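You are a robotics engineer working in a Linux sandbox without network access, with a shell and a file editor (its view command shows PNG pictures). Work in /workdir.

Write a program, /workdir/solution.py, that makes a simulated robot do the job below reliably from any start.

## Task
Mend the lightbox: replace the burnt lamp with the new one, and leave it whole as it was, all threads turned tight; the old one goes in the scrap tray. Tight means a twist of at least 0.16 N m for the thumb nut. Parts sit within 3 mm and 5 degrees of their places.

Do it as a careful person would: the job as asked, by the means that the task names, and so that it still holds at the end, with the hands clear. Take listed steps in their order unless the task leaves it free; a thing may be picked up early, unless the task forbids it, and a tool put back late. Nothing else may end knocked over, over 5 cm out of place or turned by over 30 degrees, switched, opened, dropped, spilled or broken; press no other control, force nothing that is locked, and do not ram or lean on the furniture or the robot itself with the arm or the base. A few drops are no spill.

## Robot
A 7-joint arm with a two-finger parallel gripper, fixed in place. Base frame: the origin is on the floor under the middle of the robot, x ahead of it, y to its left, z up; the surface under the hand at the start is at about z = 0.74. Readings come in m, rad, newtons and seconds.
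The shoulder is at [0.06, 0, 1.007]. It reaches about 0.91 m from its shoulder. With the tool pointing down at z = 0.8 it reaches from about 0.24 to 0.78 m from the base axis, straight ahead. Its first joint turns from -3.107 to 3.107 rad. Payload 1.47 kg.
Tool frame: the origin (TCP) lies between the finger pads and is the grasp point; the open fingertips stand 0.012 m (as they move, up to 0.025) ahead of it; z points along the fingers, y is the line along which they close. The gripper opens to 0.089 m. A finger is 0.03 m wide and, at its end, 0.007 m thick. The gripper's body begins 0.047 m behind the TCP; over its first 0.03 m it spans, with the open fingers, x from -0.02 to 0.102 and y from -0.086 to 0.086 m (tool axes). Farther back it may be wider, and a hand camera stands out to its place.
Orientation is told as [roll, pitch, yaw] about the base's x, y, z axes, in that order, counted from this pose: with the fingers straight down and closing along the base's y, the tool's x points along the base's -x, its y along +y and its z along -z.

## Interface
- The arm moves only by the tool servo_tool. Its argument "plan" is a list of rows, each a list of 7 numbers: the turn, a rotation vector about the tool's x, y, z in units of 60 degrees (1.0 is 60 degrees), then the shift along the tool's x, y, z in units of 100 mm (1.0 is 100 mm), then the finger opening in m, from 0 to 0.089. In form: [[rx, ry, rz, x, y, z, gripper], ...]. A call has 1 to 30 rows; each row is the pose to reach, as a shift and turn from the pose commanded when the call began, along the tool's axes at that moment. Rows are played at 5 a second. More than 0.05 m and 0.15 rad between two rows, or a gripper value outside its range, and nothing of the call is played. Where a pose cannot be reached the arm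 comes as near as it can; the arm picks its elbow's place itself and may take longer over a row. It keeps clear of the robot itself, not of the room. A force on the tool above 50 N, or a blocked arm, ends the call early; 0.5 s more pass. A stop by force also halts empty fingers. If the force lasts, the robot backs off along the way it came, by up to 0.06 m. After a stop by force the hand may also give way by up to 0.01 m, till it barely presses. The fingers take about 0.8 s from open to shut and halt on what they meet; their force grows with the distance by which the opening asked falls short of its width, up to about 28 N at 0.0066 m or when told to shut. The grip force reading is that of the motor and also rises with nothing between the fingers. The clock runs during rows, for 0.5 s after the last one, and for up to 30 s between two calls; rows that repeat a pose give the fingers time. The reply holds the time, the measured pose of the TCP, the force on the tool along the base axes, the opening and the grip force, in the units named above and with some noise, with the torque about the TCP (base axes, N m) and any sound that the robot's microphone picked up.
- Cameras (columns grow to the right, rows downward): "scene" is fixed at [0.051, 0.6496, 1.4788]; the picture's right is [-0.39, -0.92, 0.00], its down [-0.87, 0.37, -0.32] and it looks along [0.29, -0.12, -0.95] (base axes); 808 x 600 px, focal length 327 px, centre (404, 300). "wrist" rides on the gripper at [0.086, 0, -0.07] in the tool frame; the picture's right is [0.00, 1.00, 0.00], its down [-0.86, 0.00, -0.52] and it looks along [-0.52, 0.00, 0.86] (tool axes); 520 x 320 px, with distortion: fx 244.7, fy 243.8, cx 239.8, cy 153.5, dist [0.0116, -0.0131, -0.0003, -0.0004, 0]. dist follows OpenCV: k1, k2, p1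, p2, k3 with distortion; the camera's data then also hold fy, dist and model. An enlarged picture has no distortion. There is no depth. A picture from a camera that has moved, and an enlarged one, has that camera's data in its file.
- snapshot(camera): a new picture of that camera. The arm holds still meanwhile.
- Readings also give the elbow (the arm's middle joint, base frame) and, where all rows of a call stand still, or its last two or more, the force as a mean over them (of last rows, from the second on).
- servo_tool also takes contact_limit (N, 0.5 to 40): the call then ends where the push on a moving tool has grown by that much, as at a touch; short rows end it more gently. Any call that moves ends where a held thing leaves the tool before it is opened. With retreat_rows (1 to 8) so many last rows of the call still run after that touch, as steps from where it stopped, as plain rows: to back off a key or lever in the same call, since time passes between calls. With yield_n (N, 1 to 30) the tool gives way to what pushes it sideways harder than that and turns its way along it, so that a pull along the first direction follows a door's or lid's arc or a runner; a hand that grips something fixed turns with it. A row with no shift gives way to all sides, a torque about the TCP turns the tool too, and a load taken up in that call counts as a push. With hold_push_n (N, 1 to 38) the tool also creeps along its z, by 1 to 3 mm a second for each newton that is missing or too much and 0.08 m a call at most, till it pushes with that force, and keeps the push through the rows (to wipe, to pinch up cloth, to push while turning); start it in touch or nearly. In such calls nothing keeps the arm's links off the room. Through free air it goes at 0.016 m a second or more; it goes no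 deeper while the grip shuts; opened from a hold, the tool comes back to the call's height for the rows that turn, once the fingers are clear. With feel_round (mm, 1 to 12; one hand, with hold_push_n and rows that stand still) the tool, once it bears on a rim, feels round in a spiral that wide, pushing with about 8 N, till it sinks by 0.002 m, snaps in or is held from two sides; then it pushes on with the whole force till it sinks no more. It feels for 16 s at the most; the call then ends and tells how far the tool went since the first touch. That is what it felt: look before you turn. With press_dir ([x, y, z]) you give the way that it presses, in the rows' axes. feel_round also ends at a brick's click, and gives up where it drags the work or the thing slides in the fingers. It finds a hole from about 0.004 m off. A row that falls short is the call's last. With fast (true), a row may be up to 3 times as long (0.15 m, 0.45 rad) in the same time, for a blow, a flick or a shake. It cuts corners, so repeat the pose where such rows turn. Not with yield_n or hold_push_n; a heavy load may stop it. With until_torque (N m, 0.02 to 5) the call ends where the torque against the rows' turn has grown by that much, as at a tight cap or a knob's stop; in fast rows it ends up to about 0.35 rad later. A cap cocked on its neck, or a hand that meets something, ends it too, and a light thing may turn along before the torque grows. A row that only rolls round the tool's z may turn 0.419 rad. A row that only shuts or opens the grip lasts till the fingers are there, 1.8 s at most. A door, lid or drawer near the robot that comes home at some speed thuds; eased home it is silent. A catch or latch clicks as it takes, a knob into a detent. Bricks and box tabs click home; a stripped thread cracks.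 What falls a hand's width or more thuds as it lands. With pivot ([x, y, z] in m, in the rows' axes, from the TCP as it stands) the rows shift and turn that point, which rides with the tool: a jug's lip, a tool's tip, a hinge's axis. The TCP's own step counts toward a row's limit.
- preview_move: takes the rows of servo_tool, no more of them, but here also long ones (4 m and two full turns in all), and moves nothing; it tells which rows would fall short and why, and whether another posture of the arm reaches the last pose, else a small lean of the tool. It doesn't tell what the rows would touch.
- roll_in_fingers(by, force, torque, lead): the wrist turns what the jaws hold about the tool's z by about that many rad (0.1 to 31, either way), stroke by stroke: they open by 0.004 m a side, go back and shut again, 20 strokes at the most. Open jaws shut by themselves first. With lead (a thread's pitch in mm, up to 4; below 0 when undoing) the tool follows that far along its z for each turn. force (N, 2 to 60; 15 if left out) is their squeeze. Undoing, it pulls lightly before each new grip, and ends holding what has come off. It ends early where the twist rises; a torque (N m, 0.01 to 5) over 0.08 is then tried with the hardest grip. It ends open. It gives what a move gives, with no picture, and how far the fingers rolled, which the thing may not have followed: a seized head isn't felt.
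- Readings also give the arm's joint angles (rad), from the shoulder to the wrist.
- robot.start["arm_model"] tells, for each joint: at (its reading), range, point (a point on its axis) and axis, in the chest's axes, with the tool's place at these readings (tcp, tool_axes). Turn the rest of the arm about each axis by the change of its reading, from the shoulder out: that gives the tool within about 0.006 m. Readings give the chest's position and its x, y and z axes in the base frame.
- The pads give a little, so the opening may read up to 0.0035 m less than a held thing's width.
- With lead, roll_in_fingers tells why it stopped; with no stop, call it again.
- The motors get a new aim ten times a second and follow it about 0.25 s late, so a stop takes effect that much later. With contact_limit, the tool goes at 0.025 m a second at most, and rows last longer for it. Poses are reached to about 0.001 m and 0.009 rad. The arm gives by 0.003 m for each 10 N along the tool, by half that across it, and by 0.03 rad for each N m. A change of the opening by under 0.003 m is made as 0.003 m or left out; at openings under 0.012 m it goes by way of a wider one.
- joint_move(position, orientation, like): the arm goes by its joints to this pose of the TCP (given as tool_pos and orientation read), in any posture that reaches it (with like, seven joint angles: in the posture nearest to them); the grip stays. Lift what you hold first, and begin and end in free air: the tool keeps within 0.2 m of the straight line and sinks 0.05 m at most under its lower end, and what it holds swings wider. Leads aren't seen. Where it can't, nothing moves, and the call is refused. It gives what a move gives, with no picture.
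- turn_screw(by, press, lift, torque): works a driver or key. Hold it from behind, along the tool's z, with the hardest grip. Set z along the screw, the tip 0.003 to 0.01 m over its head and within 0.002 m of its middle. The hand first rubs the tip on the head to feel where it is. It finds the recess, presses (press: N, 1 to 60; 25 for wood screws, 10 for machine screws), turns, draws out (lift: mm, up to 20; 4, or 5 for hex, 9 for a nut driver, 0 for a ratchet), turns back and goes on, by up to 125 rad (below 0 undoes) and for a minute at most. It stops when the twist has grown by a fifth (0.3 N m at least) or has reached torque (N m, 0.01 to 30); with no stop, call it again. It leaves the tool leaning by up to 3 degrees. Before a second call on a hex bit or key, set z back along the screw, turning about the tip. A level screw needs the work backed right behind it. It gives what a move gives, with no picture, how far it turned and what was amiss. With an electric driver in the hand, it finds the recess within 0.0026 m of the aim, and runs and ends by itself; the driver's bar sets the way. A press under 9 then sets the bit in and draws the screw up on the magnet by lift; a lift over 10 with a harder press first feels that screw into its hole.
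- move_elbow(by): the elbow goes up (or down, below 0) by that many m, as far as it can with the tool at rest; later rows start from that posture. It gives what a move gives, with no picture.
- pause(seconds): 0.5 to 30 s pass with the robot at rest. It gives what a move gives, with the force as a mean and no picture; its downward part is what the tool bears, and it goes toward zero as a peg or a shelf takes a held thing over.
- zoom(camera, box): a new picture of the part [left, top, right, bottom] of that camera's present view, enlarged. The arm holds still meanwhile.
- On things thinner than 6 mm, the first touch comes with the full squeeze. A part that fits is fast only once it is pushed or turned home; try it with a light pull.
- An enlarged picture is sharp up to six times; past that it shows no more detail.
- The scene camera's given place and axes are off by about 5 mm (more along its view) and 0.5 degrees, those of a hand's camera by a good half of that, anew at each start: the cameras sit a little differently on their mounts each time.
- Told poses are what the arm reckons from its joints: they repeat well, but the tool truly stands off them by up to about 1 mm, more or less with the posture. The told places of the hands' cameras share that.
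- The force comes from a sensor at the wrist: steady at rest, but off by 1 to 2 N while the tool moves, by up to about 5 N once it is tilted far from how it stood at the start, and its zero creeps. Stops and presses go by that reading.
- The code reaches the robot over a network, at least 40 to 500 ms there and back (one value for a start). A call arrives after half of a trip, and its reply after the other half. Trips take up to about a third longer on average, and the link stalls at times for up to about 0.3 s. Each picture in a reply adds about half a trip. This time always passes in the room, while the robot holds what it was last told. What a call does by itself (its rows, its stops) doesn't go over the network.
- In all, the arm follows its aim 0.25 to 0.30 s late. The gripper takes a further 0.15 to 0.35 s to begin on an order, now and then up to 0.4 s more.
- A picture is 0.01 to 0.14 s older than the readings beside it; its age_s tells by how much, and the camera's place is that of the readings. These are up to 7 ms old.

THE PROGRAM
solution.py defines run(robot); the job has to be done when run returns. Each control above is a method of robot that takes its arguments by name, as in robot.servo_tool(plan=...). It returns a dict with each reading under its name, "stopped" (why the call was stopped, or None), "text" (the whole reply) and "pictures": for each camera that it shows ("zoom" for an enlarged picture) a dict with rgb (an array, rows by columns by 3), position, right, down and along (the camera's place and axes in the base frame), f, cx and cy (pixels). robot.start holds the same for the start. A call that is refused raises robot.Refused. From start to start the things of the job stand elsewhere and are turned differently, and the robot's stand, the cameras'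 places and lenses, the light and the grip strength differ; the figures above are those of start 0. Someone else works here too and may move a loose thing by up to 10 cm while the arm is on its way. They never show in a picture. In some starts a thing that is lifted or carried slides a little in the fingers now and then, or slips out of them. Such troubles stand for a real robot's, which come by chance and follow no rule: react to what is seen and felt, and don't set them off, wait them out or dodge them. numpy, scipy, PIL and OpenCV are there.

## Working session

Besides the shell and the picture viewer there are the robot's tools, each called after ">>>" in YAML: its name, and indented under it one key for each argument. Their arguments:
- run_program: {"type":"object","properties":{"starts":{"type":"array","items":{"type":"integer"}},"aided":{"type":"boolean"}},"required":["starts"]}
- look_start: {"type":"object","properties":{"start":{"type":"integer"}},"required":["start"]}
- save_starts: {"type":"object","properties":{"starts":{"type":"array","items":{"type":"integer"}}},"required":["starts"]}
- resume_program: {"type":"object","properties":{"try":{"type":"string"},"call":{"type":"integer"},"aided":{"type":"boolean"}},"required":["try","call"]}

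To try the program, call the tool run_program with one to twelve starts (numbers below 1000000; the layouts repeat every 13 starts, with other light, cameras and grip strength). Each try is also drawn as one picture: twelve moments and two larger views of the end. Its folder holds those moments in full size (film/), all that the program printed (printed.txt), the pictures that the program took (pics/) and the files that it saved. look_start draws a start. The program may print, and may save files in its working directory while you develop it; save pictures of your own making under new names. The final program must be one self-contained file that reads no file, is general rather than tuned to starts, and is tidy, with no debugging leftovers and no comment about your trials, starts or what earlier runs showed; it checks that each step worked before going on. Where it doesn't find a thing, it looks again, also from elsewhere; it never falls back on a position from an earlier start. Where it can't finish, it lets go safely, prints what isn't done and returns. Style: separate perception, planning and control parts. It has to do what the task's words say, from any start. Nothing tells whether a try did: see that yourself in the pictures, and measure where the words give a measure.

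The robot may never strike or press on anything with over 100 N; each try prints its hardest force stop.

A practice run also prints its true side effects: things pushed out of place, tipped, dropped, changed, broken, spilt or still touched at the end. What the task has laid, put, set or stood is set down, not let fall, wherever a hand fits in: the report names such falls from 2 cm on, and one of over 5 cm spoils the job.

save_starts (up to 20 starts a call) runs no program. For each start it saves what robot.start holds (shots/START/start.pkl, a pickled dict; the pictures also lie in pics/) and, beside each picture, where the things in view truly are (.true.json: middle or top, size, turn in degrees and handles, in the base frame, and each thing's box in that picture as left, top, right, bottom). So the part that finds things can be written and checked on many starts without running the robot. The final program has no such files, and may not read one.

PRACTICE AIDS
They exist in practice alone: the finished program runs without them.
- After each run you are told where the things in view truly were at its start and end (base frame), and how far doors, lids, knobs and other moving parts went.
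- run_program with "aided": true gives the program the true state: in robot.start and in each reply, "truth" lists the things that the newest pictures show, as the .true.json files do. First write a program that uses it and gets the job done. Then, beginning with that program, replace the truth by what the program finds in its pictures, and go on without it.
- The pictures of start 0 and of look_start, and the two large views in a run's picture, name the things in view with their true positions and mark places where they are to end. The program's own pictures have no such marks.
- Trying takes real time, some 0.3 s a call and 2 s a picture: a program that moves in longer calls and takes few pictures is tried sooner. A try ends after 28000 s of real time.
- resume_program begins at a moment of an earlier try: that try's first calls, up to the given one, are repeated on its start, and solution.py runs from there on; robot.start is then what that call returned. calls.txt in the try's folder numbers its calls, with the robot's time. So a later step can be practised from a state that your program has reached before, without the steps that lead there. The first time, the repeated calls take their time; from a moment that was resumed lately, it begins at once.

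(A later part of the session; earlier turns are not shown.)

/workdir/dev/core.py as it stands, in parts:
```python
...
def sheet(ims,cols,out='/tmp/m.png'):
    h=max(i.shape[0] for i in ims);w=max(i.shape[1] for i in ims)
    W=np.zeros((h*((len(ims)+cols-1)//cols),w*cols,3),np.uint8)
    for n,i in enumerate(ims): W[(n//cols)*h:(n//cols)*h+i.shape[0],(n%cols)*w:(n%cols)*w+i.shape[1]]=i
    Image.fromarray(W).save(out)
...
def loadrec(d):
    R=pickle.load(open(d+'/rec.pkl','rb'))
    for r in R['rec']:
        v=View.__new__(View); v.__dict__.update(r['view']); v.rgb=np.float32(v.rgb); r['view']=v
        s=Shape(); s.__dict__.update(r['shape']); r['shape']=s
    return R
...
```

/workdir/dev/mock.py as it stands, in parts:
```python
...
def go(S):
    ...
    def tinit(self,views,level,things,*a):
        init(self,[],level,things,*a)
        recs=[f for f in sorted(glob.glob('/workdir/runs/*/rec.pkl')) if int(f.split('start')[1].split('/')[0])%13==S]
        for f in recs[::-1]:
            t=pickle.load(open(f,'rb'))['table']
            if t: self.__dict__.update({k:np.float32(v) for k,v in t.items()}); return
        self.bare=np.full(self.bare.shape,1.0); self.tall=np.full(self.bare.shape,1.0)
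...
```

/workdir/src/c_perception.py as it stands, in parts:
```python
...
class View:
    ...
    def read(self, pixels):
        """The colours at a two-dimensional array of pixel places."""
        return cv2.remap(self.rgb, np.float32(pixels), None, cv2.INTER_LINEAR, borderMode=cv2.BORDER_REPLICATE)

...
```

```bash
cd /workdir; python dev/lg.py 023_13 185 250 v | cut -c1-200
```

```text
185 s5  [.2257,.5257,.8064] F[-0.1,-0.25,0.04] M[.0,-.02,.02] 0.0252 
185 > locate [scrap tray]
186 s10  [.2256,.5384,.8657] F[-0.09,-0.01,0.06] M[.02,-.01,.03] 0.0884 
187 T burnt  .226 .519 .754 90 0
187  = find_near scrap tray .012 .87 (.2255 .5173 .7408 y89.64 t0.01)
187  = find_near burnt lamp .02 .99 (.2258 .5190 .7462 y-90.26 t0.03)
187 > install [new lamp]
187 > fetch [new lamp, (.4410 .5101 .7450 y165.74 t0.00)]
187 > locate [new lamp]
188 s23  [.6721,.4459,.8642] F[0.04,0.72,0.46] M[-.11,-.04,-.01] 0.0884 
189  = find_near new lamp .012 .93 (.6734 .4674 .7412 y88.66 t0.01)
189 > reach_down [new lamp, (.6734 .4679 .7716 y88.66 t25.78)]
190 s11  [.6731,.4673,.8383] F[0.0,0.38,0.23] M[-.07,-.03,.01] 0.0336 
191 s10 t:5.0 [.6732,.4672,.7906] F[-0.1,0.4,0.4] M[-.07,-.02,.01] 0.0336 
192 s7 t:3.0 [.6732,.4677,.7713] F[0.0,0.6,0.1] M[-.09,.0,.03] 0.0336 
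193 s2  [.6732,.4675,.771] F[0.04,0.53,0.22] M[-.06,.0,.03] 0.0181 
193 > lift [new lamp, (-0.0131 .0000 .0270 y0.00 t25.73)]
194 s4  [.6734,.4674,.7825] F[0.03,0.28,-0.29] M[-.05,.01,.03] 0.0181 
195 T new la .673 .468 .762 -91 0
195  = fast .0 [-0.1 -0.1 .1 . -0. .3]
195  = slid .97 [ .6 -0.2 -2.6 -0.3 -37.5 1.5]
195 > park []
195 > set_down [(.1310 .4901 .7410 y90.00 t0.00)]
196 s28  [.608,.4695,.8456] F[-0.1,0.3,0.1] M[-.05,.0,.02] 0.0 ['stopped in row 7: the held thing left the tool; the commanded pose is now the measured o
196 !! set_down it slipped out of the
196 !! park it slipped out of the
196 !! fetch it slipped out of the
196 !! install it slipped out of the
197 s2  [.6084,.4697,.8454] F[0.03,0.38,0.13] M[-.04,.02,.03] 0.0101 
197 > recover [new lamp]
197 > search [new lamp]
198 s13  [.6404,.4394,.9013] F[-0.25,0.72,0.33] M[-.13,-.03,-.02] 0.0884 
199 T new la .638 .467 .749 -83 90
200 s18  [.5477,.4753,.9005] F[-0.19,0.02,0.07] M[.0,-.01,.03] 0.0884 
201  = find_astray new lamp .81 (.6383 .4674 .7394 y96.92 t0.08)
201 > install [new lamp]
201 > fetch [new lamp, (.4410 .5101 .7450 y165.74 t0.00)]
201 > locate [new lamp]
202 s11  [.6406,.4473,.8664] F[0.01,0.74,0.43] M[-.08,-.01,.0] 0.0884 
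203  = find_near new lamp .012 .76 (.6364 .4674 .7408 y97.28 t0.01)
203 > reach_down [new lamp, (.6362 .4688 .7708 y97.28 t17.19)]
204 s10  [.6361,.4685,.8378] F[0.0,0.1,0.21] M[-.01,.0,.03] 0.034 
205 s10 t:5.0 [.6359,.4678,.7908] F[0.0,0.0,0.2] M[.01,-.01,.02] 0.034 
206 s7 t:3.0 [.636,.4679,.7704] F[-0.2,0.0,0.1] M[.02,-.04,.02] 0.034 
207 s2  [.636,.4678,.7703] F[-0.07,0.07,0.18] M[.0,-.03,.03] 0.0 
208 s2  [.636,.4678,.7703] F[-0.08,0.05,0.19] M[.0,-.02,.02] 0.034 
208 !! reach_down the fingers did not get the new lamp
208 !! fetch the fingers did not get the new lamp
208 !! install the fingers did not get the new lamp
208 > recover [new lamp]
208 > search [new lamp]
209 s15  [.6362,.4669,.9007] F[-0.18,0.6,0.42] M[-.07,-.01,.0] 0.0888 
210 T new la .652 .369 .749 -83 90
211 s19  [.5764,.461,.9006] F[-0.1,-0.07,0.09] M[.0,-.03,.03] 0.0888 
212  = find_astray new lamp .4 (.6467 .4116 .7410 y96.76 t3.34)
213 s19  [.6358,.4668,1.0013] F[-0.02,0.76,0.35] M[-.1,-.01,-.01] 0.0888 
215 s18  [.5019,.4688,1.0014] F[-0.05,-0.01,0.13] M[.03,.0,.02] 0.0888 
216  = find_astray new lamp .88 (.6519 .3689 .7399 y96.84 t0.03)
216 > install [new lamp]
216 > fetch [new lamp, (.4410 .5101 .7450 y165.74 t0.00)]
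216 > locate [new lamp]
217 s15  [.6522,.3682,.8662] F[0.19,-0.05,-0.1] M[.0,-.02,.02] 0.0888 
218  = find_near new lamp .012 .65 (.6516 .3699 .7410 y97.91 t0.00)
218  = find_near new lamp .15 .66 (.6521 .3700 .7410 y96.02 t0.00)
218 > reach_down [new lamp, (.6513 .3779 .7745 y96.02 t0.00)]
219 s9  [.6512,.3775,.8349] F[0.07,0.08,0.01] M[-.05,.0,.03] 0.034 
220 s9 t:5.0 [.6512,.377,.7936] F[0.0,-0.3,0.0] M[.05,.0,.03] 0.034 
221 s7 t:3.0 [.6514,.3776,.7747] F[0.1,0.2,-0.1] M[-.03,.01,.03] 0.034 
222 s2  [.6514,.3775,.7746] F[0.03,0.07,0.02] M[-.04,.0,.04] 0.0199 
222 > lift [new lamp, (-0.0075 -0.0000 .0336 y0.00 t0.11)]
223 s4  [.6513,.3775,.7866] F[0.08,0.0,-0.39] M[.01,.01,.02] 0.0199 
223 > insert [new lamp]
223 > locate [lightbox, ]
224 s21  [.5095,.4389,.8446] F[0.08,0.05,-0.5] M[-.01,-.03,.02] 0.0199 
225 T new la .501 .436 .818 -160 90
225  = fast .54 [-0.3 -0.8 .1 .1 . .3]
225  = slid .64 [ .1 -0.9 -0.9 .1 -17.6 1.5]
225  = find_near lightbox .012 .91 (.4409 .5101 .7411 y165.71 t0.03)
225 > slide_on [(.4489 .5089 .7794 y-14.38 t1.12)]
226 s14  [.4491,.5088,.8453] F[0.22,0.02,-0.46] M[.01,.05,.03] 0.0199 
226  settled [ .2 .1 .1 2. 2.6 -3.4]
227 s10 t:5.0 [.4486,.5091,.7967] F[-0.1,-0.1,-0.4] M[.02,-.04,.02] 0.0199 
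228 s8 t:2.5 [.4491,.509,.791] F[-0.1,0.0,0.6] M[-.03,-.06,.02] 0.0199 ["stopped in row 7
228 > wiggle []
229 s30 hold_push_n:3.0 [.4492,.5083,.791] F[-0.41,-0.54,2.54] M[-.08,-.07,.0] 0.0199 
229 > wiggle []
230 s30 hold_push_n:3.0 [.4494,.508,.791] F[-0.31,-0.91,3.31] M[-.09,-.17,-.03] 0.0199 
230 > wiggle []
231 s30 hold_push_n:3.0 [.4483,.5086,.7909] F[-0.76,-0.64,3.43] M[-.12,-.13,-.03] 0.0199 
232 s4  [.4485,.5089,.7981] F[0.04,0.14,-0.32] M[.0,.01,.01] 0.0199 
232 > locate [lightbox, ]
233 s15  [.5091,.4389,.8468] F[0.12,0.14,-0.43] M[-.04,.01,.03] 0.0199 
234 T new la .501 .436 .820 -160 90
234  = fast .61 [-0.1 -0.1 -0.2 . -0. .2]
234  = slid .65 [ .4 . .4 1.8 -7.4 1.1]
234  = find_near lightbox .012 .91 (.4410 .5101 .7409 y165.72 t0.02)
234 > slide_on [(.4491 .5090 .7795 y-14.38 t1.12)]
235 s14  [.4491,.5088,.8453] F[0.0,0.25,-0.54] M[.0,.0,.02] 0.0199 
235  settled [ . .2 .2 .1 3.6 -1.4]
236 s10 t:5.0 [.449,.5091,.7973] F[0.1,0.1,-0.2] M[.0,-.01,.01] 0.0199 
237 s8 t:2.5 [.4491,.509,.7925] F[-0.1,0.2,0.9] M[-.05,.05,.03] 0.0199 ["stopped in row 6
237 > wiggle []
238 s30 hold_push_n:3.0 [.449,.5083,.7921] F[-0.3,-0.61,2.17] M[.01,.09,.05] 0.0199 
238 > wiggle []
239 s30 hold_push_n:3.0 [.4495,.5077,.7921] F[0.4,-0.93,3.26] M[.01,.15,.06] 0.0199 
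239 > wiggle []
240 s30 hold_push_n:3.0 [.4491,.5092,.7923] F[-0.59,-0.41,1.94] M[.01,.12,.03] 0.0199 
241 s4  [.4488,.5091,.7994] F[-0.08,-0.06,-0.45] M[.01,-.06,.01] 0.0199 
241 > locate [lightbox, ]
242 s15  [.5089,.4386,.8465] F[0.04,0.16,-0.5] M[-.03,-.01,.02] 0.0199 
243  = fast .54 [-0. .2 -0.1 -0. -0. -1.5]
243  = slid .79 [-0.7 -0.2 -3.1 . -2.2 -0.9]
243  = find_near lightbox .012 .9 (.4410 .5101 .7410 y165.71 t0.02)
243 > slide_on [(.4500 .5090 .7826 y-14.34 t1.25)]
244 s14  [.4498,.5093,.8482] F[0.06,0.24,-0.55] M[-.01,-.03,.02] 0.0199 
244  settled [-0.2 -0.2 .4 2.1 .8 -3.7]
245 s10 t:5.0 [.4499,.5094,.8001] F[0.0,0.0,-0.4] M[.01,-.03,.03] 0.0199 
246 s8 t:2.5 [.4502,.5092,.7923] F[0.0,0.1,0.7] M[.01,.03,.01] 0.0199 ["stopped in row 8
246 > wiggle []
247 s30 hold_push_n:3.0 [.4496,.5085,.7919] F[-0.61,-0.68,2.54] M[-.03,-.11,.01] 0.0199 
247 > wiggle []
248 s30 hold_push_n:3.0 [.4502,.5078,.7923] F[-0.14,-0.94,3.32] M[-.06,-.05,.01] 0.0199 
248 > wiggle []
249 s30 hold_push_n:3.0 [.4495,.509,.7922] F[-0.76,-0.53,2.6] M[-.03,-.06,.01] 0.0199 
250 s5  [.4504,.5092,.7997] F[-0.16,-0.08,-0.56] M[.02,.0,.0] 0.0199 
250 !! insert the new lamp does not go on
250 !! install the new lamp does not go on
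250 > install [new lamp]
250 > remove [new lamp]
250 > park []
250 > set_down [(.1310 .4901 .7410 y90.00 t0.00)]
```

```bash
cd /workdir; python dev/lg.py 023_15 225 245 v | cut -c1-200; echo; python dev/lg.py 023_22 160 275 | cut -c1-170
```

```text
225 T lightb .635 .101 .768 -5 0; new la .636 .101 .754 176 0; sign f .635 .102 .765 -5 0
225  = find_near lightbox .012 .92 (.6355 .1020 .7414 y175.50 t0.08)
225  = check .94 [-0.2 -0.1 1. -0.6 .8 .4]
225 > install [face frame]
225 > fetch [face frame, (.6355 .1020 .7749 y175.50 t0.00)]
225 > locate [face frame]
226 s16  [.4397,.0615,.8652] F[-0.21,-0.3,0.12] M[.03,.03,.0] 0.0883 
227  = find_near face frame .012 .81 (.4153 .0932 .7404 y130.13 t0.03)
227 > reach_down [face frame, (.4243 .0825 .7644 y-49.87 t0.00)]
228 s9  [.4242,.0835,.8289] F[0.03,-0.29,0.0] M[.03,.0,.0] 0.0716 
229 s11 t:5.0 [.4235,.083,.7741] F[0.1,-0.5,0.0] M[.05,.02,.0] 0.0716 
230 s4 t:3.0 [.424,.0831,.7642] F[-0.5,-0.3,0.1] M[.03,-.07,.0] 0.0716 
231 s2  [.424,.0831,.7644] F[-0.14,-0.29,0.42] M[-.01,-.03,.0] 0.0561 
231 > lift [face frame, (-0.0133 .0000 .0235 y180.00 t0.00)]
232 s4  [.424,.0832,.7762] F[-0.12,-0.27,-0.55] M[.01,-.01,-.01] 0.0561 
232 > insert [face frame]
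232 > locate [lightbox, ]
233 s25  [.5474,.0944,.8346] F[0.3,-0.2,-0.1] M[.02,.03,.0] 0.0 ['stopped in row 14: the held thing left the tool; the commanded pose is now the measured 
233 !! locate it slipped out of the
233 !! insert it slipped out of the
233 !! install it slipped out of the
234 s2  [.5473,.0942,.8343] F[-0.09,-0.3,0.01] M[.02,-.02,-.01] 0.0099 
234 > recover [face frame]
234 > search [face frame]
235 s12  [.5901,.0176,.9015] F[0.0,-0.34,0.09] M[.03,.01,.0] 0.0887 
236 T face f .521 .073 .763 -24 45
237 s17  [.5298,.1653,.9004] F[-0.03,-0.27,0.01] M[.02,.02,-.01] 0.0887 
238  = find_astray face frame .34 (.5543 .1180 .7686 y139.95 t5.49)
239 s17  [.6444,.0434,1.0013] F[-0.07,-0.3,-0.04] M[.04,.01,.0] 0.0887 
241 s22  [.5622,.2165,1.0004] F[0.06,-0.18,0.03] M[.02,.02,.0] 0.0887 
242  = find_astray face frame .39 (.4969 .2034 .7442 y-133.30 t4.80)
242 !! search the face frame is not to be seen
242 !! recover the face frame is not to be seen
242 > recover [face frame]
242 > search [face frame]
243 s22  [.5906,.0176,.9008] F[0.08,-0.36,-0.08] M[.04,-.02,.0] 0.0887 
245 s17  [.53,.1656,.9005] F[0.0,-0.27,0.02] M[.02,.0,.0] 0.0887 

163 > lift [sign face, (-0.0137 .0000 .0262 y180.00 t0.00)]
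164 !! lift the arm was stopped: stopped in row 5: the held thing left the tool; the commanded pose is now the measured one
164 !! remove the arm was stopped: stopped in row 5: the held thing left the tool; the commanded pose is now the measured one
164 > remove [sign face]
164 > park []
164 > set_down [(.5816 .0041 .7411 y130.00 t0.00)]
165 !! set_down it slipped out of the
165 !! park it slipped out of the
165 !! remove it slipped out of the
166 > recover [sign face]
166 > search [sign face]
170  = find_astray sign face .27 (.6460 .0190 .7571 y134.28 t1.67)
174  = find_astray sign face .93 (.6716 .0440 .7580 y133.41 t0.15)
174 > reach_down [sign face, (.6812 .0337 .7840 y-46.59 t0.15)]
178 > lift [sign face, (-0.0133 .0000 .0267 y180.00 t0.14)]
179 > remove [sign face]
179 > park []
179 > set_down [(.5816 .0041 .7411 y130.00 t0.00)]
180 !! set_down it slipped out of the
180 !! park it slipped out of the
180 !! remove it slipped out of the
181 > recover [sign face]
181 > search [sign face]
183 T sign f .672 .044 .765 -47 0
185  = find_astray sign face .93 (.6719 .0434 .7580 y133.38 t0.19)
185 > reach_down [sign face, (.6815 .0331 .7839 y-46.62 t0.19)]
189 > lift [sign face, (-0.0143 .0000 .0257 y180.00 t0.07)]
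190 > remove [sign face]
190 > park []
190 > set_down [(.5816 .0041 .7411 y130.00 t0.00)]
192 T sign f .581 .004 .818 -50 0; burnt  .671 .044 .754 -47 0
192  = fast .98 [-0.3 .3 .4 -0.1 . -0.2]
195 > let_go [(.5816 .0041 .7411 y130.00 t0.00)]
197 > remove [burnt lamp]
197 > locate [lightbox]
199 T sign f .581 .005 .749 -50 0
199  = find_near lightbox .012 .83 (.6712 .0438 .7414 y133.40 t0.05)
199 > reach_down [burnt lamp, (.6767 .0380 .7786 y-46.60 t0.00)]
203 > lift [burnt lamp, (-0.0079 .0000 .0335 y180.00 t0.00)]
204 > scrap []
204 > locate [scrap tray]
205 !! locate it slipped out of the
205 !! scrap it slipped out of the
205 !! remove it slipped out of the
206 > recover [burnt lamp]
206 > search [burnt lamp]
208 T burnt  .657 .043 .759 -47 45
210  = find_astray burnt lamp .66 (.6450 .0289 .7985 y133.51 t4.80)
214  = find_astray burnt lamp .74 (.6555 .0419 .7500 y133.24 t5.13)
214 > reach_down [burnt lamp, (.6609 .0362 .7836 y-46.76 t0.18)]
219 !! reach_down the fingers did not get the burnt lamp
219 !! recover the fingers did not get the burnt lamp
219 > recover [burnt lamp]
219 > search [burnt lamp]
221 T lightb .672 .044 .768 -47 0; burnt  .659 .042 .759 -47 42
223  = find_astray burnt lamp .47 (.6637 .0446 .7509 y133.40 t5.88)
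227  = find_astray burnt lamp .69 (.6578 .0415 .7482 y133.49 t1.10)
227 > reach_down [burnt lamp, (.6634 .0356 .7816 y-46.51 t0.25)]
231 > lift [burnt lamp, (-0.0079 -0.0000 .0369 y180.00 t0.09)]
232 > remove [burnt lamp]
232 > scrap []
232 > locate [scrap tray]
234 T burnt  .503 .316 .821 45 22
234  = fast .19 [-0.3 .3 -0. -0. -0. -0.7]
234  = slid .55 [ -0. 1. -10.2 -0.1 20.3 -0.6]
234  = find_near scrap tray .012 .75 (.5616 .2422 .7401 y44.93 t0.07)
234 > set_down [(.5616 .2422 .7451 y-135.07 t0.00)]
236 T burnt  .561 .245 .821 45 22
236  = fast .22 [-0.4 .2 -0.1 -0. . -1.6]
236  = slid .54 [ -0. 1. -10.3 -0.1 21.5 -0.8]
239 > let_go [(.5616 .2422 .7451 y-135.07 t0.00)]
241 > locate [scrap tray]
243 T burnt  .560 .246 .754 45 0
243  = find_near scrap tray .012 .6 (.5617 .2419 .7405 y43.76 t0.06)
243  = find_near scrap tray .15 .71 (.5784 .2599 .7410 y44.93 t0.01)
245  = find_near scrap tray .012 .48 (.5794 .2611 .7410 y44.97 t0.01)
245  = find_near scrap tray .15 .72 (.5606 .2422 .7408 y44.91 t0.05)
247  = find_near scrap tray .012 .72 (.5613 .2432 .7406 y45.04 t0.05)
247  = find_near burnt lamp .02 .97 (.5602 .2468 .7478 y-135.00 t0.01)
247 > install [new lamp]
247 > fetch [new lamp, (.6712 .0438 .7451 y133.40 t0.00)]
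247 > locate [new lamp]
249  = find_near new lamp .012 .97 (.8949 -0.0662 .7414 y28.02 t0.01)
249 > reach_down [new lamp, (.8668 -0.0811 .7718 y28.02 t34.38)]
253 > lift [new lamp, (.0090 .0000 .0440 y0.00 t34.49)]
255 T new la .895 -0.066 .761 28 0
255  = fast .98 [ .2 -0.2 .2 .1 -0. 1.3]
255 > park []
255 > set_down [(.4112 .2538 .7411 y20.00 t0.00)]
257 T new la .411 .254 .821 20 0
257  = fast .95 [-0.1 -0. .2 -0. -0. .2]
260 > let_go [(.4112 .2538 .7411 y20.00 t0.00)]
262 > locate [new lamp]
265 T new la .411 .255 .750 20 0
265  = find_near new lamp .012 .78 (.4107 .2544 .7412 y19.99 t0.00)
265 > reach_down [new lamp, (.4182 .2571 .7746 y19.99 t0.00)]
269 > lift [new lamp, (-0.0084 .0000 .0340 y0.00 t0.11)]
270 > insert [new lamp]
270 > locate [lightbox, ]
271 !! locate a pose was out of reach
271 !! insert a pose was out of reach
271 !! install a pose was out of reach
271 > install [new lamp]
271 > remove [new lamp]
271 > park []
271 > set_down [(.4112 .2538 .7411 y20.00 t0.00)]
273 T new la .412 .254 .821 20 0
273  = fast .6 [ 1.2 -0. .1 . . -4.3]
273  = slid .9 [ 1.4 -0.2 1.2 . 1.8 -4.4]
```

```bash
cd /workdir; cat dev/core.py dev/v1.py; ls runs/023_start15/ runs/023_start15/pics | head -20
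```

```text
import sys,pickle,glob,json,os
for f in sorted(glob.glob('/workdir/src/[a-z]_*.py')): exec(compile(open(f).read(),f,'exec'),globals())
np.set_printoptions(precision=4,suppress=True,linewidth=170)
from PIL import Image
def loadpic(f):
    p=json.load(open(f[:-4]+'.json')); p={k:(np.array(v) if isinstance(v,list) else v) for k,v in p.items()}; p['rgb']=np.array(Image.open(f).convert('RGB')); return p
def overlay(view,items,k=2):
    im=cv2.resize(np.uint8(view.rgb*(0.6+0.4*view.open[...,None])+np.array([0,50,0])*(1-view.open[...,None])),None,fx=k,fy=k,interpolation=cv2.INTER_CUBIC)
    for shape,place in items:
        pts,n,px,st,_=match_edges(view,shape,place,1.5)
        u=view.project(carried(place,pts))
        for a,b,s in zip(u,px,st):
            good=s>0.4 and norm(a-b)<1
            cv2.circle(im,tuple(int(round(x*16)) for x in ((a+0.5)*k-0.5)),16,(0,255,0) if good else (255,0,255),-1,cv2.LINE_AA,4)
    return im
def sheet(ims,cols,out='/tmp/m.png'):
    h=max(i.shape[0] for i in ims);w=max(i.shape[1] for i in ims)
    W=np.zeros((h*((len(ims)+cols-1)//cols),w*cols,3),np.uint8)
    for n,i in enumerate(ims): W[(n//cols)*h:(n//cols)*h+i.shape[0],(n%cols)*w:(n%cols)*w+i.shape[1]]=i
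    Image.fromarray(W).save(out)
def tpose(t,z=None): return flat(t['centre'][0],t['centre'][1],t['foot_top_z'][0] if z is None else z,np.radians(t['yaw']))
def loadrec(d):
    R=pickle.load(open(d+'/rec.pkl','rb'))
    for r in R['rec']:
        v=View.__new__(View); v.__dict__.update(r['view']); v.rgb=np.float32(v.rgb); r['view']=v
        s=Shape(); s.__dict__.update(r['shape']); r['shape']=s
    return R
import re,ast
def readings(d):
    out={}
    for l in open(d+'/log.txt'):
        m=re.match(r'#(\d+) (servo|move_|roll_).* t [\d.]+ (\[.*?\]) (\[.*?\])',l)
        if m: out[int(m[1])]=tool_pose(dict(tool_pos=ast.literal_eval(m[3]),orientation=ast.literal_eval(m[4])))
    return out
exec(open('/workdir/dev/core.py').read())
R=loadrec(sys.argv[1]); ns=[int(a) for a in sys.argv[3:]]
ims=[]
for r in R['rec']:
    if r['n'] in ns and r['fn']==('find_in_hand' if sys.argv[2]=='h' else 'find_near'):
        v=r['view']
        if sys.argv[2]=='h':
            ims.append(overlay(v,[(r['shape'],r['args'][0])],1.5))
        ims.append(overlay(v,[(r['shape'],r['result'][1])],1.5))
sheet(ims,2)
runs/023_start15/:
calls.txt
film
film.png
log.txt
pics
printed.txt
rec.pkl
solution.py

runs/023_start15/pics:
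000_scene.json
000_scene.png
000_wrist.json
000_wrist.png
001_scene.json
001_scene.png
005_wrist.json
005_wrist.png
007_wrist.json
```

```bash
cd /workdir; cat > /tmp/a.py <<'E'
exec(open('/workdir/dev/core.py').read())
fs=['023_start15/pics/236_wrist.png','023_start15/pics/238_wrist.png','023_start22/pics/208_wrist.png','023_start22/pics/210_wrist.png','023_start13/pics/203_wrist.png','023_start13/pics/225_wrist.png']
sheet([cv2.resize(np.array(Image.open('runs/'+f).convert('RGB')),None,fx=1.5,fy=1.5,interpolation=cv2.INTER_CUBIC) for f in fs],2)
E
python /tmp/a.py; grep -A3 '^#271\|^#270\|^#269' runs/023_start22/log.txt | cut -c1-420
```

```text
#269 servo 2  t 766.7 [0.4189, 0.2566, 0.7751] [0.002, -0.002, -2.796] F [-0.4, -0.1, -0.22] M [0.02, -0.11, 0.0] g 0.0181 28.1 q3,7 0.648 -2.395 
> lift ['new lamp', '(-0.0084 0.0000 0.0340 y0.00 t0.11)']
#270 servo 4  t 768.3 [0.4185, 0.2565, 0.7867] [0.002, -0.004, -2.796] F [-0.57, -0.2, -0.9] M [0.04, -0.12, 0.0] g 0.0181 28.0 q3,7 0.665 -2.402 
> insert ['new lamp']
> locate ['lightbox', '', '']
#271 servo 23  t 771.9 [0.6151, 0.1205, 0.8454] [0.0, 0.005, 2.419] F [-0.3, 0.0, -0.9] M [-0.01, -0.06, 0.01] g 0.0181 28.5 q3,7 0.501 -2.072 ['out of reach, approached as far as the arm can: row 13 (row 13: the arm is stretched; short by 0.025 m and 0.105 rad)']
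!! locate a pose was out of reach
!! insert a pose was out of reach
!! install a pose was out of reachTraceback (most recent call last):
  File "/tmp/a.py", line 3, in <module>
    sheet([cv2.resize(np.array(Image.open('runs/'+f).convert('RGB')),None,fx=1.5,fy=1.5,interpolation=cv2.INTER_CUBIC) for f in fs],2)
                               ~~~~~~~~~~^^^^^^^^^^^
    fp = builtins.open(filename, "rb")
FileNotFoundError: [Errno 2] No such file or directory: 'runs/023_start15/pics/238_wrist.png'
```

View /tmp/m.png

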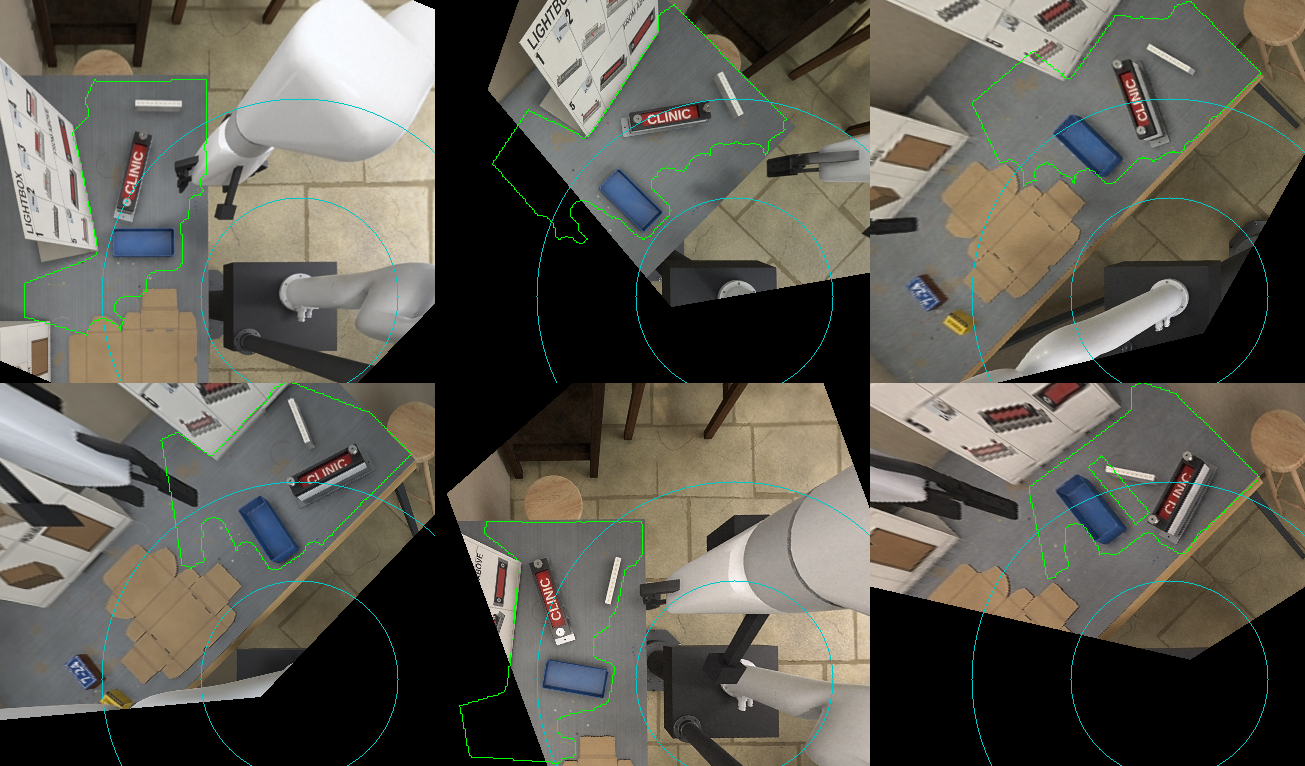

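```bash
cd /workdir; ls runs/023_start15/pics | wc -l; ls runs/023_start15/pics | tail -4; cat > dev/v2.py <<'E'
"""v2.py SCALE RUN:CALL[:fn] ... : plain recorded views"""
exec(open('/workdir/dev/core.py').read())
ims=[]; k=float(sys.argv[1]); cache={}
for a in sys.argv[2:]:
    d,n=a.split(':')[:2]; d='/workdir/runs/'+d.replace('_','_start')
    if d not in cache: cache[d]=loadrec(d)
    seen=[]
    for r in cache[d]['rec']:
        if r['n']==int(n) and not any(np.array_equal(r['view'].told,s) for s in seen):
            seen.append(r['view'].told); ims.append(cv2.resize(np.uint8(r['view'].rgb),None,fx=k,fy=k,interpolation=cv2.INTER_CUBIC))
sheet(ims,2)
E
python dev/v2.py 1.4 023_15:238 023_22:210 023_13:203 023_13:225
```

```text
126
335_wrist.json
335_wrist.png
337_wrist.json
337_wrist.png
```

View /tmp/m.png

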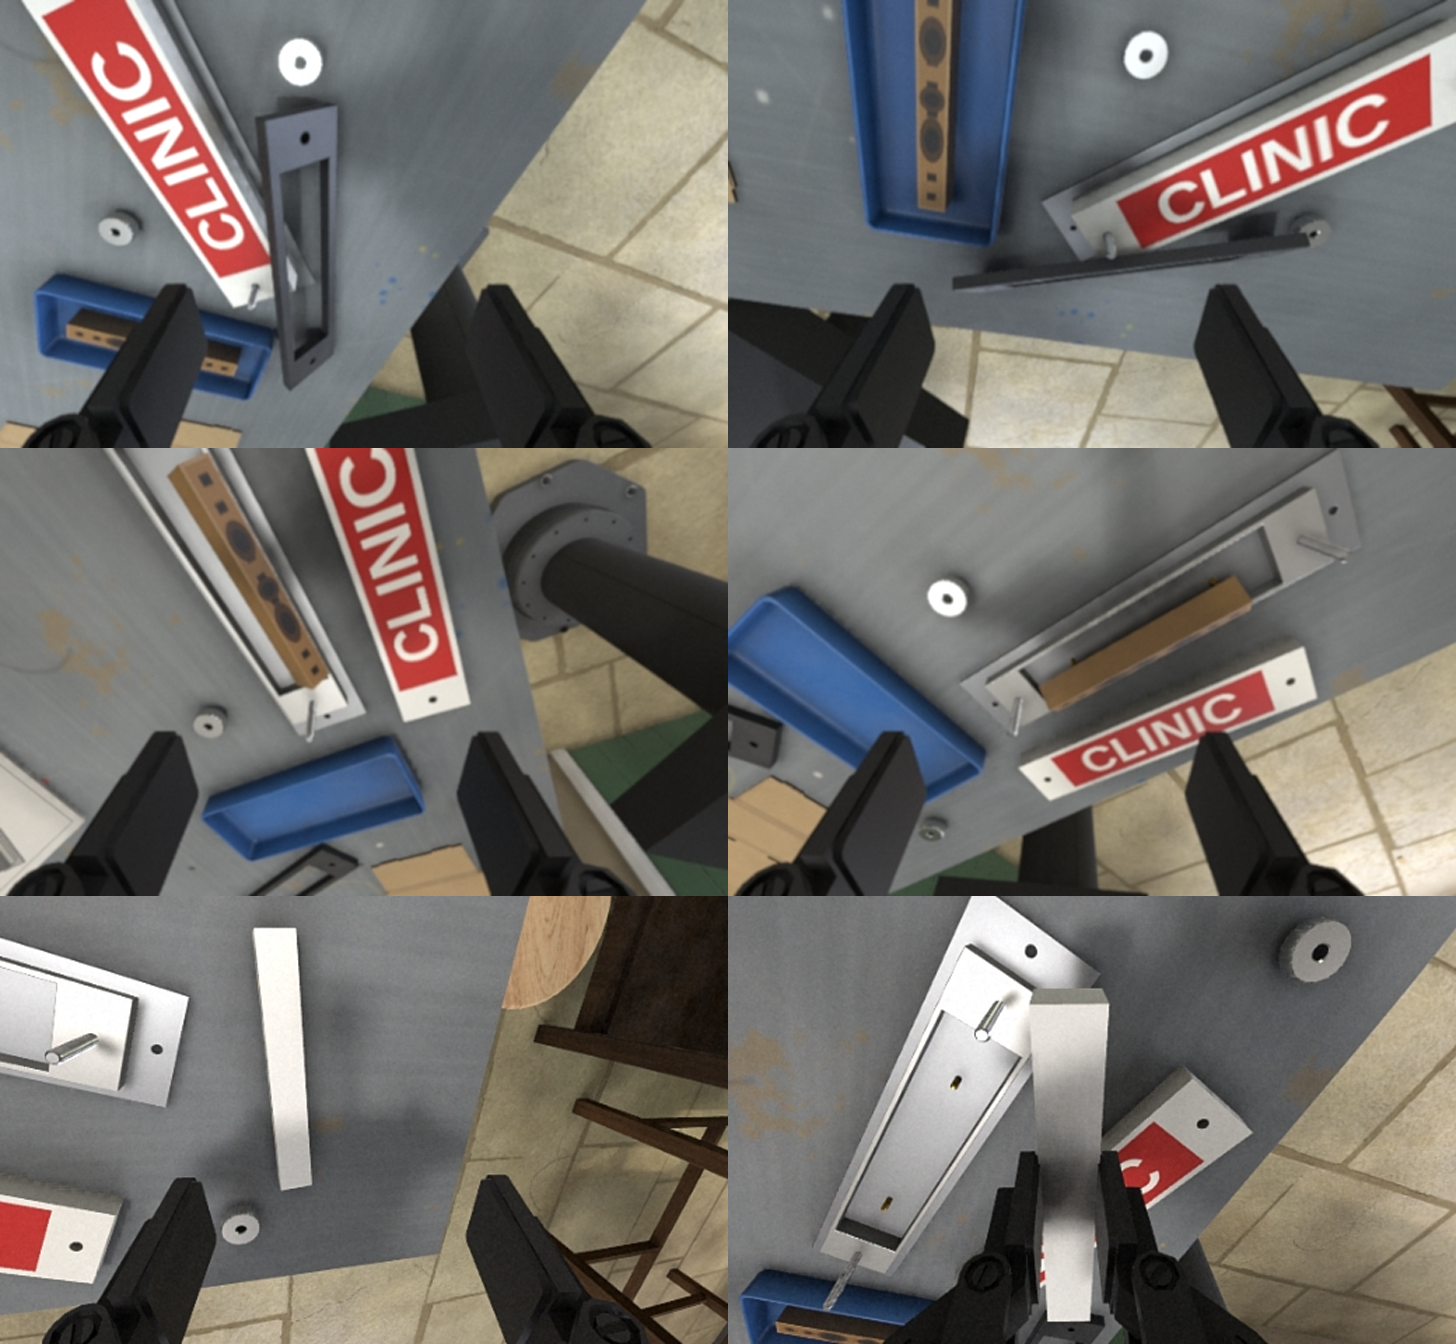

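```bash
cd /workdir; grep '^#' runs/023_start22/log.txt | grep -v snap | sed -n '/^#24[0-9]/,/^#272/p' | sed 's/ F .*q3,7/ q/' | cut -c1-170; tail -3 runs/023_start22/calls.txt | cut -c1-300
```

```text
#240 servo 2  t 697.9 [0.5673, 0.2481, 0.7834] [0.0, -0.003, -2.354] q 0.173 -0.243 
#241 servo 5  t 699.7 [0.5671, 0.2478, 0.8113] [0.0, -0.003, -2.354] q 0.182 -0.25 
#242 servo 9  t 703.7 [0.5752, 0.2568, 0.8659] [0.0, -0.002, -2.354] q 0.195 -0.255 
#244 servo 8  t 707.3 [0.5926, 0.2744, 0.8658] [0.0, -0.002, -2.354] q 0.194 -0.237 
#246 servo 8  t 711.0 [0.5748, 0.2568, 0.8661] [0.0, -0.002, -2.354] q 0.195 -0.255 
#248 servo 19  t 716.5 [0.8177, -0.0018, 0.8661] [0.147, 0.262, -2.632] q 0.058 -0.464 
#250 servo 11  t 721.3 [0.8668, -0.0815, 0.8389] [0.002, 0.6, -2.654] q 0.321 -0.834 
#251 servo 10 {'contact_limit': 5.0} t 724.2 [0.8664, -0.0809, 0.7914] [0.002, 0.6, -2.654] q 0.328 -0.866 
#252 servo 7 {'contact_limit': 3.0} t 726.5 [0.8662, -0.081, 0.7724] [0.002, 0.6, -2.654] q 0.332 -0.878 
#253 servo 2  t 728.3 [0.8662, -0.0811, 0.7723] [0.002, 0.602, -2.655] q 0.332 -0.88 
#254 servo 4  t 730.0 [0.8666, -0.0809, 0.7839] [0.002, 0.601, -2.655] q 0.328 -0.871 
#256 servo 28  t 737.3 [0.3799, 0.2425, 0.8431] [0.0, 0.602, -2.793] q 1.244 -0.771 
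#258 servo 3  t 739.2 [0.381, 0.2432, 0.8427] [0.0, 0.602, -2.794] q 1.241 -0.778 
#259 servo 12 {'contact_limit': 5.0} t 742.4 [0.3807, 0.2431, 0.7852] [0.0, 0.602, -2.794] q 1.047 -0.595 
#260 servo 17 {'contact_limit': 4.0} t 745.4 [0.3809, 0.2436, 0.7719] [0.0, 0.602, -2.793] q 0.993 -0.572 ["stopped in row 11: the force on the tool changed by as much as
#261 servo 2  t 747.1 [0.3809, 0.2436, 0.7719] [0.0, 0.602, -2.794] q 0.993 -0.572 
#262 servo 5  t 748.9 [0.381, 0.2428, 0.8001] [0.0, 0.602, -2.793] q 1.093 -0.614 
#263 servo 15  t 754.0 [0.4115, 0.2545, 0.8659] [-0.002, -0.003, -2.789] q 1.257 -2.147 
#264 move_ 0 {'by': 0.3} t 755.6 [0.4114, 0.255, 0.8662] [-0.002, -0.001, -2.789] q 0.656 -2.534 ['out of reach, approached as far as the arm can: row 1']
#266 servo 9  t 759.9 [0.4181, 0.257, 0.8351] [0.002, -0.004, -2.796] q 0.695 -2.461 
#267 servo 9 {'contact_limit': 5.0} t 762.6 [0.4183, 0.257, 0.795] [0.002, -0.004, -2.796] q 0.665 -2.416 
#268 servo 7 {'contact_limit': 3.0} t 764.8 [0.419, 0.2565, 0.775] [0.002, -0.004, -2.796] q 0.648 -2.395 
#269 servo 2  t 766.7 [0.4189, 0.2566, 0.7751] [0.002, -0.002, -2.796] q 0.648 -2.395 
#270 servo 4  t 768.3 [0.4185, 0.2565, 0.7867] [0.002, -0.004, -2.796] q 0.665 -2.402 
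#271 servo 23  t 771.9 [0.6151, 0.1205, 0.8454] [0.0, 0.005, 2.419] q 0.501 -2.072 ['out of reach, approached as far as the arm can: row 13 (row 13: the arm is stretched;
#272 servo 15  t 776.3 [0.4189, 0.2572, 0.8464] [0.0, -0.003, -2.793] q 0.813 -2.41 
389 1049.8 s servo_tool
390 1051.6 s servo_tool
391 1056.5 s servo_tool
```

```bash
cd /workdir; for s in 14 17 19 23; do echo == $s; grep -B3 'PRINT Mis' runs/023_start$s/log.txt | grep '!!' | head -1; grep -B12 'PRINT Mis' runs/023_start$s/log.txt | grep -o '^#[0-9]*' | tr '\n' ' '; done
```

```text
== 14
!! locate the scrap tray is not to be seen
#182 #206 #207 #232 == 17
!! install the thumb nut does not sit right
#358 #359 #360 #361 #462 #463 #464 #465 #562 #563 #564 #565 == 19
!! install the thumb nut does not sit right
#301 #302 #303 #304 == 23
!! insert the lightbox has been moved out of easy reach
#243 #244 #261 #262 
```

```bash
cd /workdir; python dev/lg.py 023_14 170 235 | cut -c1-150 | head -60; echo; python dev/lg.py 023_23 238 264 | cut -c1-150
```

```text
170 T burnt  .416 .371 .819 45 0
170  = fast .79 [-0.1 -0. .1 . -0. .6]
170  = slid .79 [-0.1 -0. .1 . .4 .7]
170  = find_near scrap tray .012 .27 (.4746 .2993 .7406 y44.18 t0.02)
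170  = find_near scrap tray .15 .65 (.4555 .2825 .7409 y45.26 t0.03)
172 T burnt  .400 .354 .819 45 0
172  = fast .89 [ . -0. . . -0. -0.1]
172  = find_near scrap tray .012 .59 (.4536 .2804 .7404 y45.48 t0.05)
172  = find_near scrap tray .15 .71 (.4731 .2973 .7405 y44.80 t0.03)
174 T burnt  .418 .369 .818 45 0
174  = fast .78 [-0. . . . -0. .2]
174  = slid .78 [-0.2 . .2 .6 3.6 .2]
174  = find_near scrap tray .012 .3 (.4775 .3024 .7406 y44.13 t0.02)
174  = find_near scrap tray .15 .74 (.4536 .2785 .7404 y44.53 t0.04)
176 T burnt  .399 .351 .819 45 0
176  = fast .88 [ . -0. -0. . -0. .3]
176  = find_near scrap tray .012 .61 (.4535 .2801 .7404 y45.39 t0.04)
176  = find_near scrap tray .15 .69 (.4729 .2968 .7407 y45.00 t0.01)
178 T burnt  .418 .369 .819 45 0
178  = fast .74 [-0.1 -0. .1 . -0. . ]
178  = slid .77 [ .1 . -1.2 -0. 3.4 .5]
178  = find_near scrap tray .012 .28 (.4733 .3004 .7407 y45.34 t0.00)
178  = find_near scrap tray .15 .66 (.4510 .2865 .7410 y45.10 t0.02)
180 T burnt  .396 .358 .818 45 0
180  = fast .89 [ . . -0.1 -0. . -0. ]
180  = find_near scrap tray .012 .69 (.4537 .2802 .7404 y45.40 t0.04)
180  = find_near scrap tray .15 .69 (.4733 .2971 .7406 y45.14 t0.02)
182  = fast .76 [-0.1 -0. .1 -0. -0. .1]
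182  = slid .76 [-0.1 -0. .1 -0. -0.3 .1]
182  = find_near scrap tray .012 .25 (.4733 .3004 .7408 y45.38 t0.01)
182  = find_near scrap tray .15 .71 (.4533 .2793 .7406 y45.71 t0.02)
182 !! locate the scrap tray is not to be seen
182 !! scrap the scrap tray is not to be seen
182 !! remove the scrap tray is not to be seen
182 > remove [burnt lamp]
182 > scrap []
182 > locate [scrap tray]
184 T burnt  .398 .351 .818 46 0
184  = fast .9 [ . -0. -0. . . -0.]
184  = find_near scrap tray .012 .68 (.4532 .2795 .7403 y46.02 t0.07)
184  = find_near scrap tray .15 .68 (.4548 .2785 .7403 y45.18 t0.04)
184 > set_down [(.4548 .2785 .7448 y-134.82 t0.00)]
186 T burnt  .455 .278 .818 45 0
186  = fast .7 [-0. -0. -0. . . -0.8]
186  = slid .85 [ . -0. -0.6 . 2.9 -0.8]
189 > let_go [(.4548 .2785 .7448 y-134.82 t0.00)]
191 > locate [scrap tray]
193 T burnt  .455 .278 .754 45 0
193  = find_near scrap tray .012 .51 (.4536 .2781 .7407 y45.23 t0.01)
193  = find_near scrap tray .15 .79 (.4710 .2955 .7408 y45.25 t0.01)
195  = find_near scrap tray .012 .44 (.4721 .2964 .7409 y45.11 t0.01)
195  = find_near scrap tray .15 .66 (.4538 .2782 .7405 y45.07 t0.06)
197  = find_near scrap tray .012 .67 (.4543 .2787 .7401 y45.03 t0.06)
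197  = find_near scrap tray .15 .78 (.4709 .2952 .7408 y45.20 t0.01)
199  = find_near scrap tray .012 .45 (.4721 .2965 .7409 y45.13 t0.01)
199  = find_near scrap tray .15 .71 (.4585 .2740 .7401 y45.21 t0.07)
201  = find_near scrap tray .012 .53 (.4554 .2800 .7405 y45.12 t0.01)
201  = find_near scrap tray .15 .78 (.4709 .2956 .7408 y45.23 t0.01)
203  = find_near scrap tray .012 .44 (.4723 .2966 .7408 y45.06 t0.00)
203  = find_near scrap tray .15 .68 (.4558 .2800 .7408 y45.09 t0.00)

241 > lift [thumb nut, (-0.0007 .0000 .0282 y9.80 t0.23)]
242 > insert [thumb nut]
242 > locate [lightbox, ]
244 T thumb  .509 -0.029 .819 10 0
244  = fast .9 [-0.6 -0.7 .4 .1 -0. -0. ]
244  = find_near lightbox .012 .9 (.6435 -0.0842 .7404 y152.68 t0.00)
244 !! insert the lightbox has been moved out of easy reach
244 !! install the lightbox has been moved out of easy reach
244 > install [thumb nut]
244 > remove [thumb nut]
244 > park []
244 > set_down [(.6435 .0158 .7405 y-18.00 t0.00)]
246 T thumb  .645 .016 .817 9 0
246  = fast .8 [ .1 -0.2 . . . -0. ]
246  = slid .8 [ .1 -0.2 .1 . 2.5 -0. ]
249 > let_go [(.6435 .0158 .7405 y-18.00 t0.00)]
251 > locate [lightbox]
253 T thumb  .645 .017 .747 9 0
253  = find_near lightbox .012 .81 (.6423 -0.0857 .7399 y151.81 t0.03)
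253 > fetch [thumb nut]
253 > locate [thumb nut]
255  = find_near thumb nut .012 .97 (.6446 .0159 .7405 y-17.86 t0.00)
255 > reach_down [thumb nut, (.6446 .0159 .7680 y1.57 t0.00)]
259 > lift [thumb nut, (.0001 -0.0000 .0276 y19.43 t0.00)]
260 > insert [thumb nut]
260 > locate [lightbox, ]
262 T thumb  .510 -0.033 .820 4 2
262  = fast .93 [-0.3 -0.7 .3 .1 -0. -0. ]
262  = find_near lightbox .012 .71 (.6447 -0.0818 .7405 y154.08 t0.00)
262 !! insert the lightbox has been moved out of easy reach
262 !! install the lightbox has been moved out of easy reach
262 > install [thumb nut]
262 > remove [thumb nut]
262 > park []
262 > set_down [(.6547 .0082 .7405 y-27.39 t0.00)]
264 T thumb  .655 .008 .817 -1 1
264  = fast .89 [ . -0.1 . -0. -0. -0. ]
```

```bash
cd /workdir; python dev/lg.py 023_17 335 364 v | cut -c1-170 | tail -42; echo; python dev/lg.py 023_19 296 308 v | cut -c1-170
```

```text
335 s9 torque:0.3 [.5227,.042,.8169] F[0.5,2.0,0.0] M[-.22,.03,-.01] 0.0259 
336 s10  [.5227,.0415,.8171] F[0.6,1.6,-0.3] M[-.25,.09,.01] 0.0259 
337 s9 torque:0.3 [.5229,.0423,.8166] F[-1.8,3.0,0.1] M[-.15,.12,.0] 0.0259 
338 s10  [.5231,.0418,.816] F[0.2,1.5,-0.3] M[-.26,.11,-.03] 0.0256 
339 s9 torque:0.3 [.5229,.0416,.8155] F[2.1,1.9,-0.4] M[-.26,.05,-.04] 0.0256 
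340 s10  [.5231,.0414,.817] F[-0.6,1.0,2.0] M[-.18,.05,.01] 0.0256 
341 s9 torque:0.3 [.5229,.0417,.8164] F[-0.4,2.0,3.1] M[-.25,.13,.0] 0.0256 
342 s10  [.5229,.0416,.8159] F[0.1,1.7,0.4] M[-.26,-.02,.01] 0.0259 
343 s9 torque:0.3 [.5229,.0417,.8154] F[0.7,1.4,-0.5] M[-.17,.06,-.01] 0.0259 
344 s10  [.523,.042,.8155] F[-0.6,1.2,-0.2] M[-.2,.02,.0] 0.0259 
345 s9 torque:0.3 [.5231,.0414,.8149] F[-0.2,1.4,0.1] M[-.23,-.04,-.02] 0.0259 
346 s10  [.5232,.0418,.8151] F[-0.9,1.3,1.0] M[-.21,.08,-.01] 0.0252 
347 s9 torque:0.3 [.5232,.0413,.8146] F[1.3,1.4,0.1] M[-.25,.16,.01] 0.0252 
348 s10  [.5236,.0418,.8137] F[-0.3,1.4,0.2] M[-.26,.05,.01] 0.0256 
349 s9 torque:0.3 [.5236,.0416,.8132] F[-0.1,1.8,0.0] M[-.24,.01,-.04] 0.0256 
350 s10  [.5238,.0419,.8135] F[0.0,1.4,0.3] M[-.25,.09,.0] 0.0259 
351 s9 torque:0.3 [.5242,.0415,.813] F[0.4,1.7,-0.5] M[-.22,.06,-.04] 0.0259 
352 s2  [.5242,.0415,.8129] F[0.48,1.45,-0.34] M[-.22,.05,-.01] 0.0367 
353 s26  [.5242,.0418,.8131] F[0.25,1.43,-0.38] M[-.25,.02,-.01] 0.0367 
354 r0 by:3.0,force:40,torque:0.24,lead:1.0 [.524,.0415,.8126] F[0.47,1.63,-0.56] M[-.26,.04,-.01] 0.0389 ['fingers rolled: 3.002', 'strokes: 2']
355 s2  [.524,.0415,.8125] F[0.5,1.57,-0.55] M[-.26,.07,-.02] 0.036 
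356 s28  [.5224,.0416,.813] F[0.16,1.63,-0.35] M[-.25,.02,-.01] 0.036 
357 r0 by:3.0,force:40,torque:0.24,lead:1.0 [.5234,.0418,.813] F[0.13,1.61,-0.45] M[-.27,.0,-.01] 0.0392 ['fingers rolled: 1.833', 'strokes: 3', 'stopped: the twist at th
358 s2  [.5234,.0417,.813] F[0.08,1.66,-0.4] M[-.28,-.02,-.01] 0.0364 
359 s4  [.523,.0417,.8332] F[-0.01,1.75,-0.39] M[-.3,.01,-.01] 0.0364 
359 > sits_right [thumb nut]
359 > locate [lightbox]
360 s13  [.6893,.0441,.8657] F[0.22,1.74,-0.21] M[-.31,.01,-.01] 0.0884 
361 T lightb .629 .038 .768 -1 0; sign f .629 .038 .765 -1 0; face f .629 .038 .779 -1 0; thumb  .523 .041 .791 -17 0; thumb  .735 .036 .791 2 0
361  = find_near lightbox .012 .72 (.6288 .0396 .7406 y-1.45 t0.03)
361  = check .47 [ .2 -0.7 -0.6 1. 2.8 . ]
361 !! install the thumb nut does not sit right
361 > recover [thumb nut]
361 > sits_right [thumb nut]
361 > locate [lightbox]
362 s8  [.6893,.0382,.8656] F[-0.35,1.91,-0.33] M[-.32,-.07,-.01] 0.0884 
363  = find_near lightbox .012 .51 (.6303 .0399 .7410 y-1.46 t0.02)
363  = find_near lightbox .15 .53 (.6300 .0399 .7409 y-1.66 t0.02)
363  = check .42 [ .2 -0.2 -0.5 1.7 2.9 -0. ]
363 > search [thumb nut]
364 s13  [.5237,.0421,.9008] F[-0.38,1.65,-0.1] M[-.26,-.04,-.01] 0.0884 

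296 s26  [.4638,.2411,.8123] F[0.5,0.27,-0.22] M[-.02,.05,.0] 0.0367 
297 r0 by:3.0,force:40,torque:0.24,lead:1.0 [.4631,.2403,.8117] F[0.75,-0.18,-0.4] M[-.05,.09,.0] 0.0384 ['fingers rolled: 3.002', 'strokes: 2']
298 s2  [.4632,.2403,.8117] F[0.57,0.39,-0.4] M[-.06,.07,.0] 0.0384 
299 s29  [.464,.2398,.8133] F[0.57,0.3,-0.42] M[-.03,.09,.0] 0.0384 
300 r0 by:3.0,force:40,torque:0.24,lead:1.0 [.4638,.2402,.8132] F[0.46,0.28,-0.4] M[-.02,.07,.01] 0.0393 ['fingers rolled: 2.042', 'strokes: 3', 'stopped: the twist at th
301 s2  [.4638,.2402,.8133] F[0.51,0.24,-0.37] M[-.03,.07,.01] 0.0363 
302 s4  [.4637,.2402,.8335] F[0.59,0.53,-0.43] M[-.06,.09,.0] 0.0363 
302 > sits_right [thumb nut]
302 > locate [lightbox]
303 s14  [.6023,.1483,.8657] F[0.75,0.45,-0.43] M[-.08,.11,.0] 0.0888 
304 T lightb .553 .181 .768 -34 0; new la .553 .181 .754 146 0; sign f .553 .181 .765 -34 0; face f .553 .181 .779 -33 0; thumb  .464 .240 .791 -19 0
304  = find_near lightbox .012 .72 (.5523 .1815 .7405 y146.58 t0.02)
304  = check .47 [-0.2 .3 -0.3 -0.3 -4.3 . ]
304 !! install the thumb nut does not sit right
304 > recover [thumb nut]
304 > sits_right [thumb nut]
304 > locate [lightbox]
305 s3  [.6023,.1483,.8657] F[0.66,0.65,-0.48] M[-.11,.09,.01] 0.0888 
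306  = find_near lightbox .012 .7 (.5522 .1815 .7405 y146.60 t0.03)
306  = find_near lightbox .15 .7 (.5522 .1815 .7405 y146.59 t0.03)
306  = check .49 [-0.3 .2 -0.3 -0.2 -5. -0. ]
306 > search [thumb nut]
307 s13  [.4634,.2392,.9007] F[0.54,0.75,-0.31] M[-.09,.08,.01] 0.0888 
```

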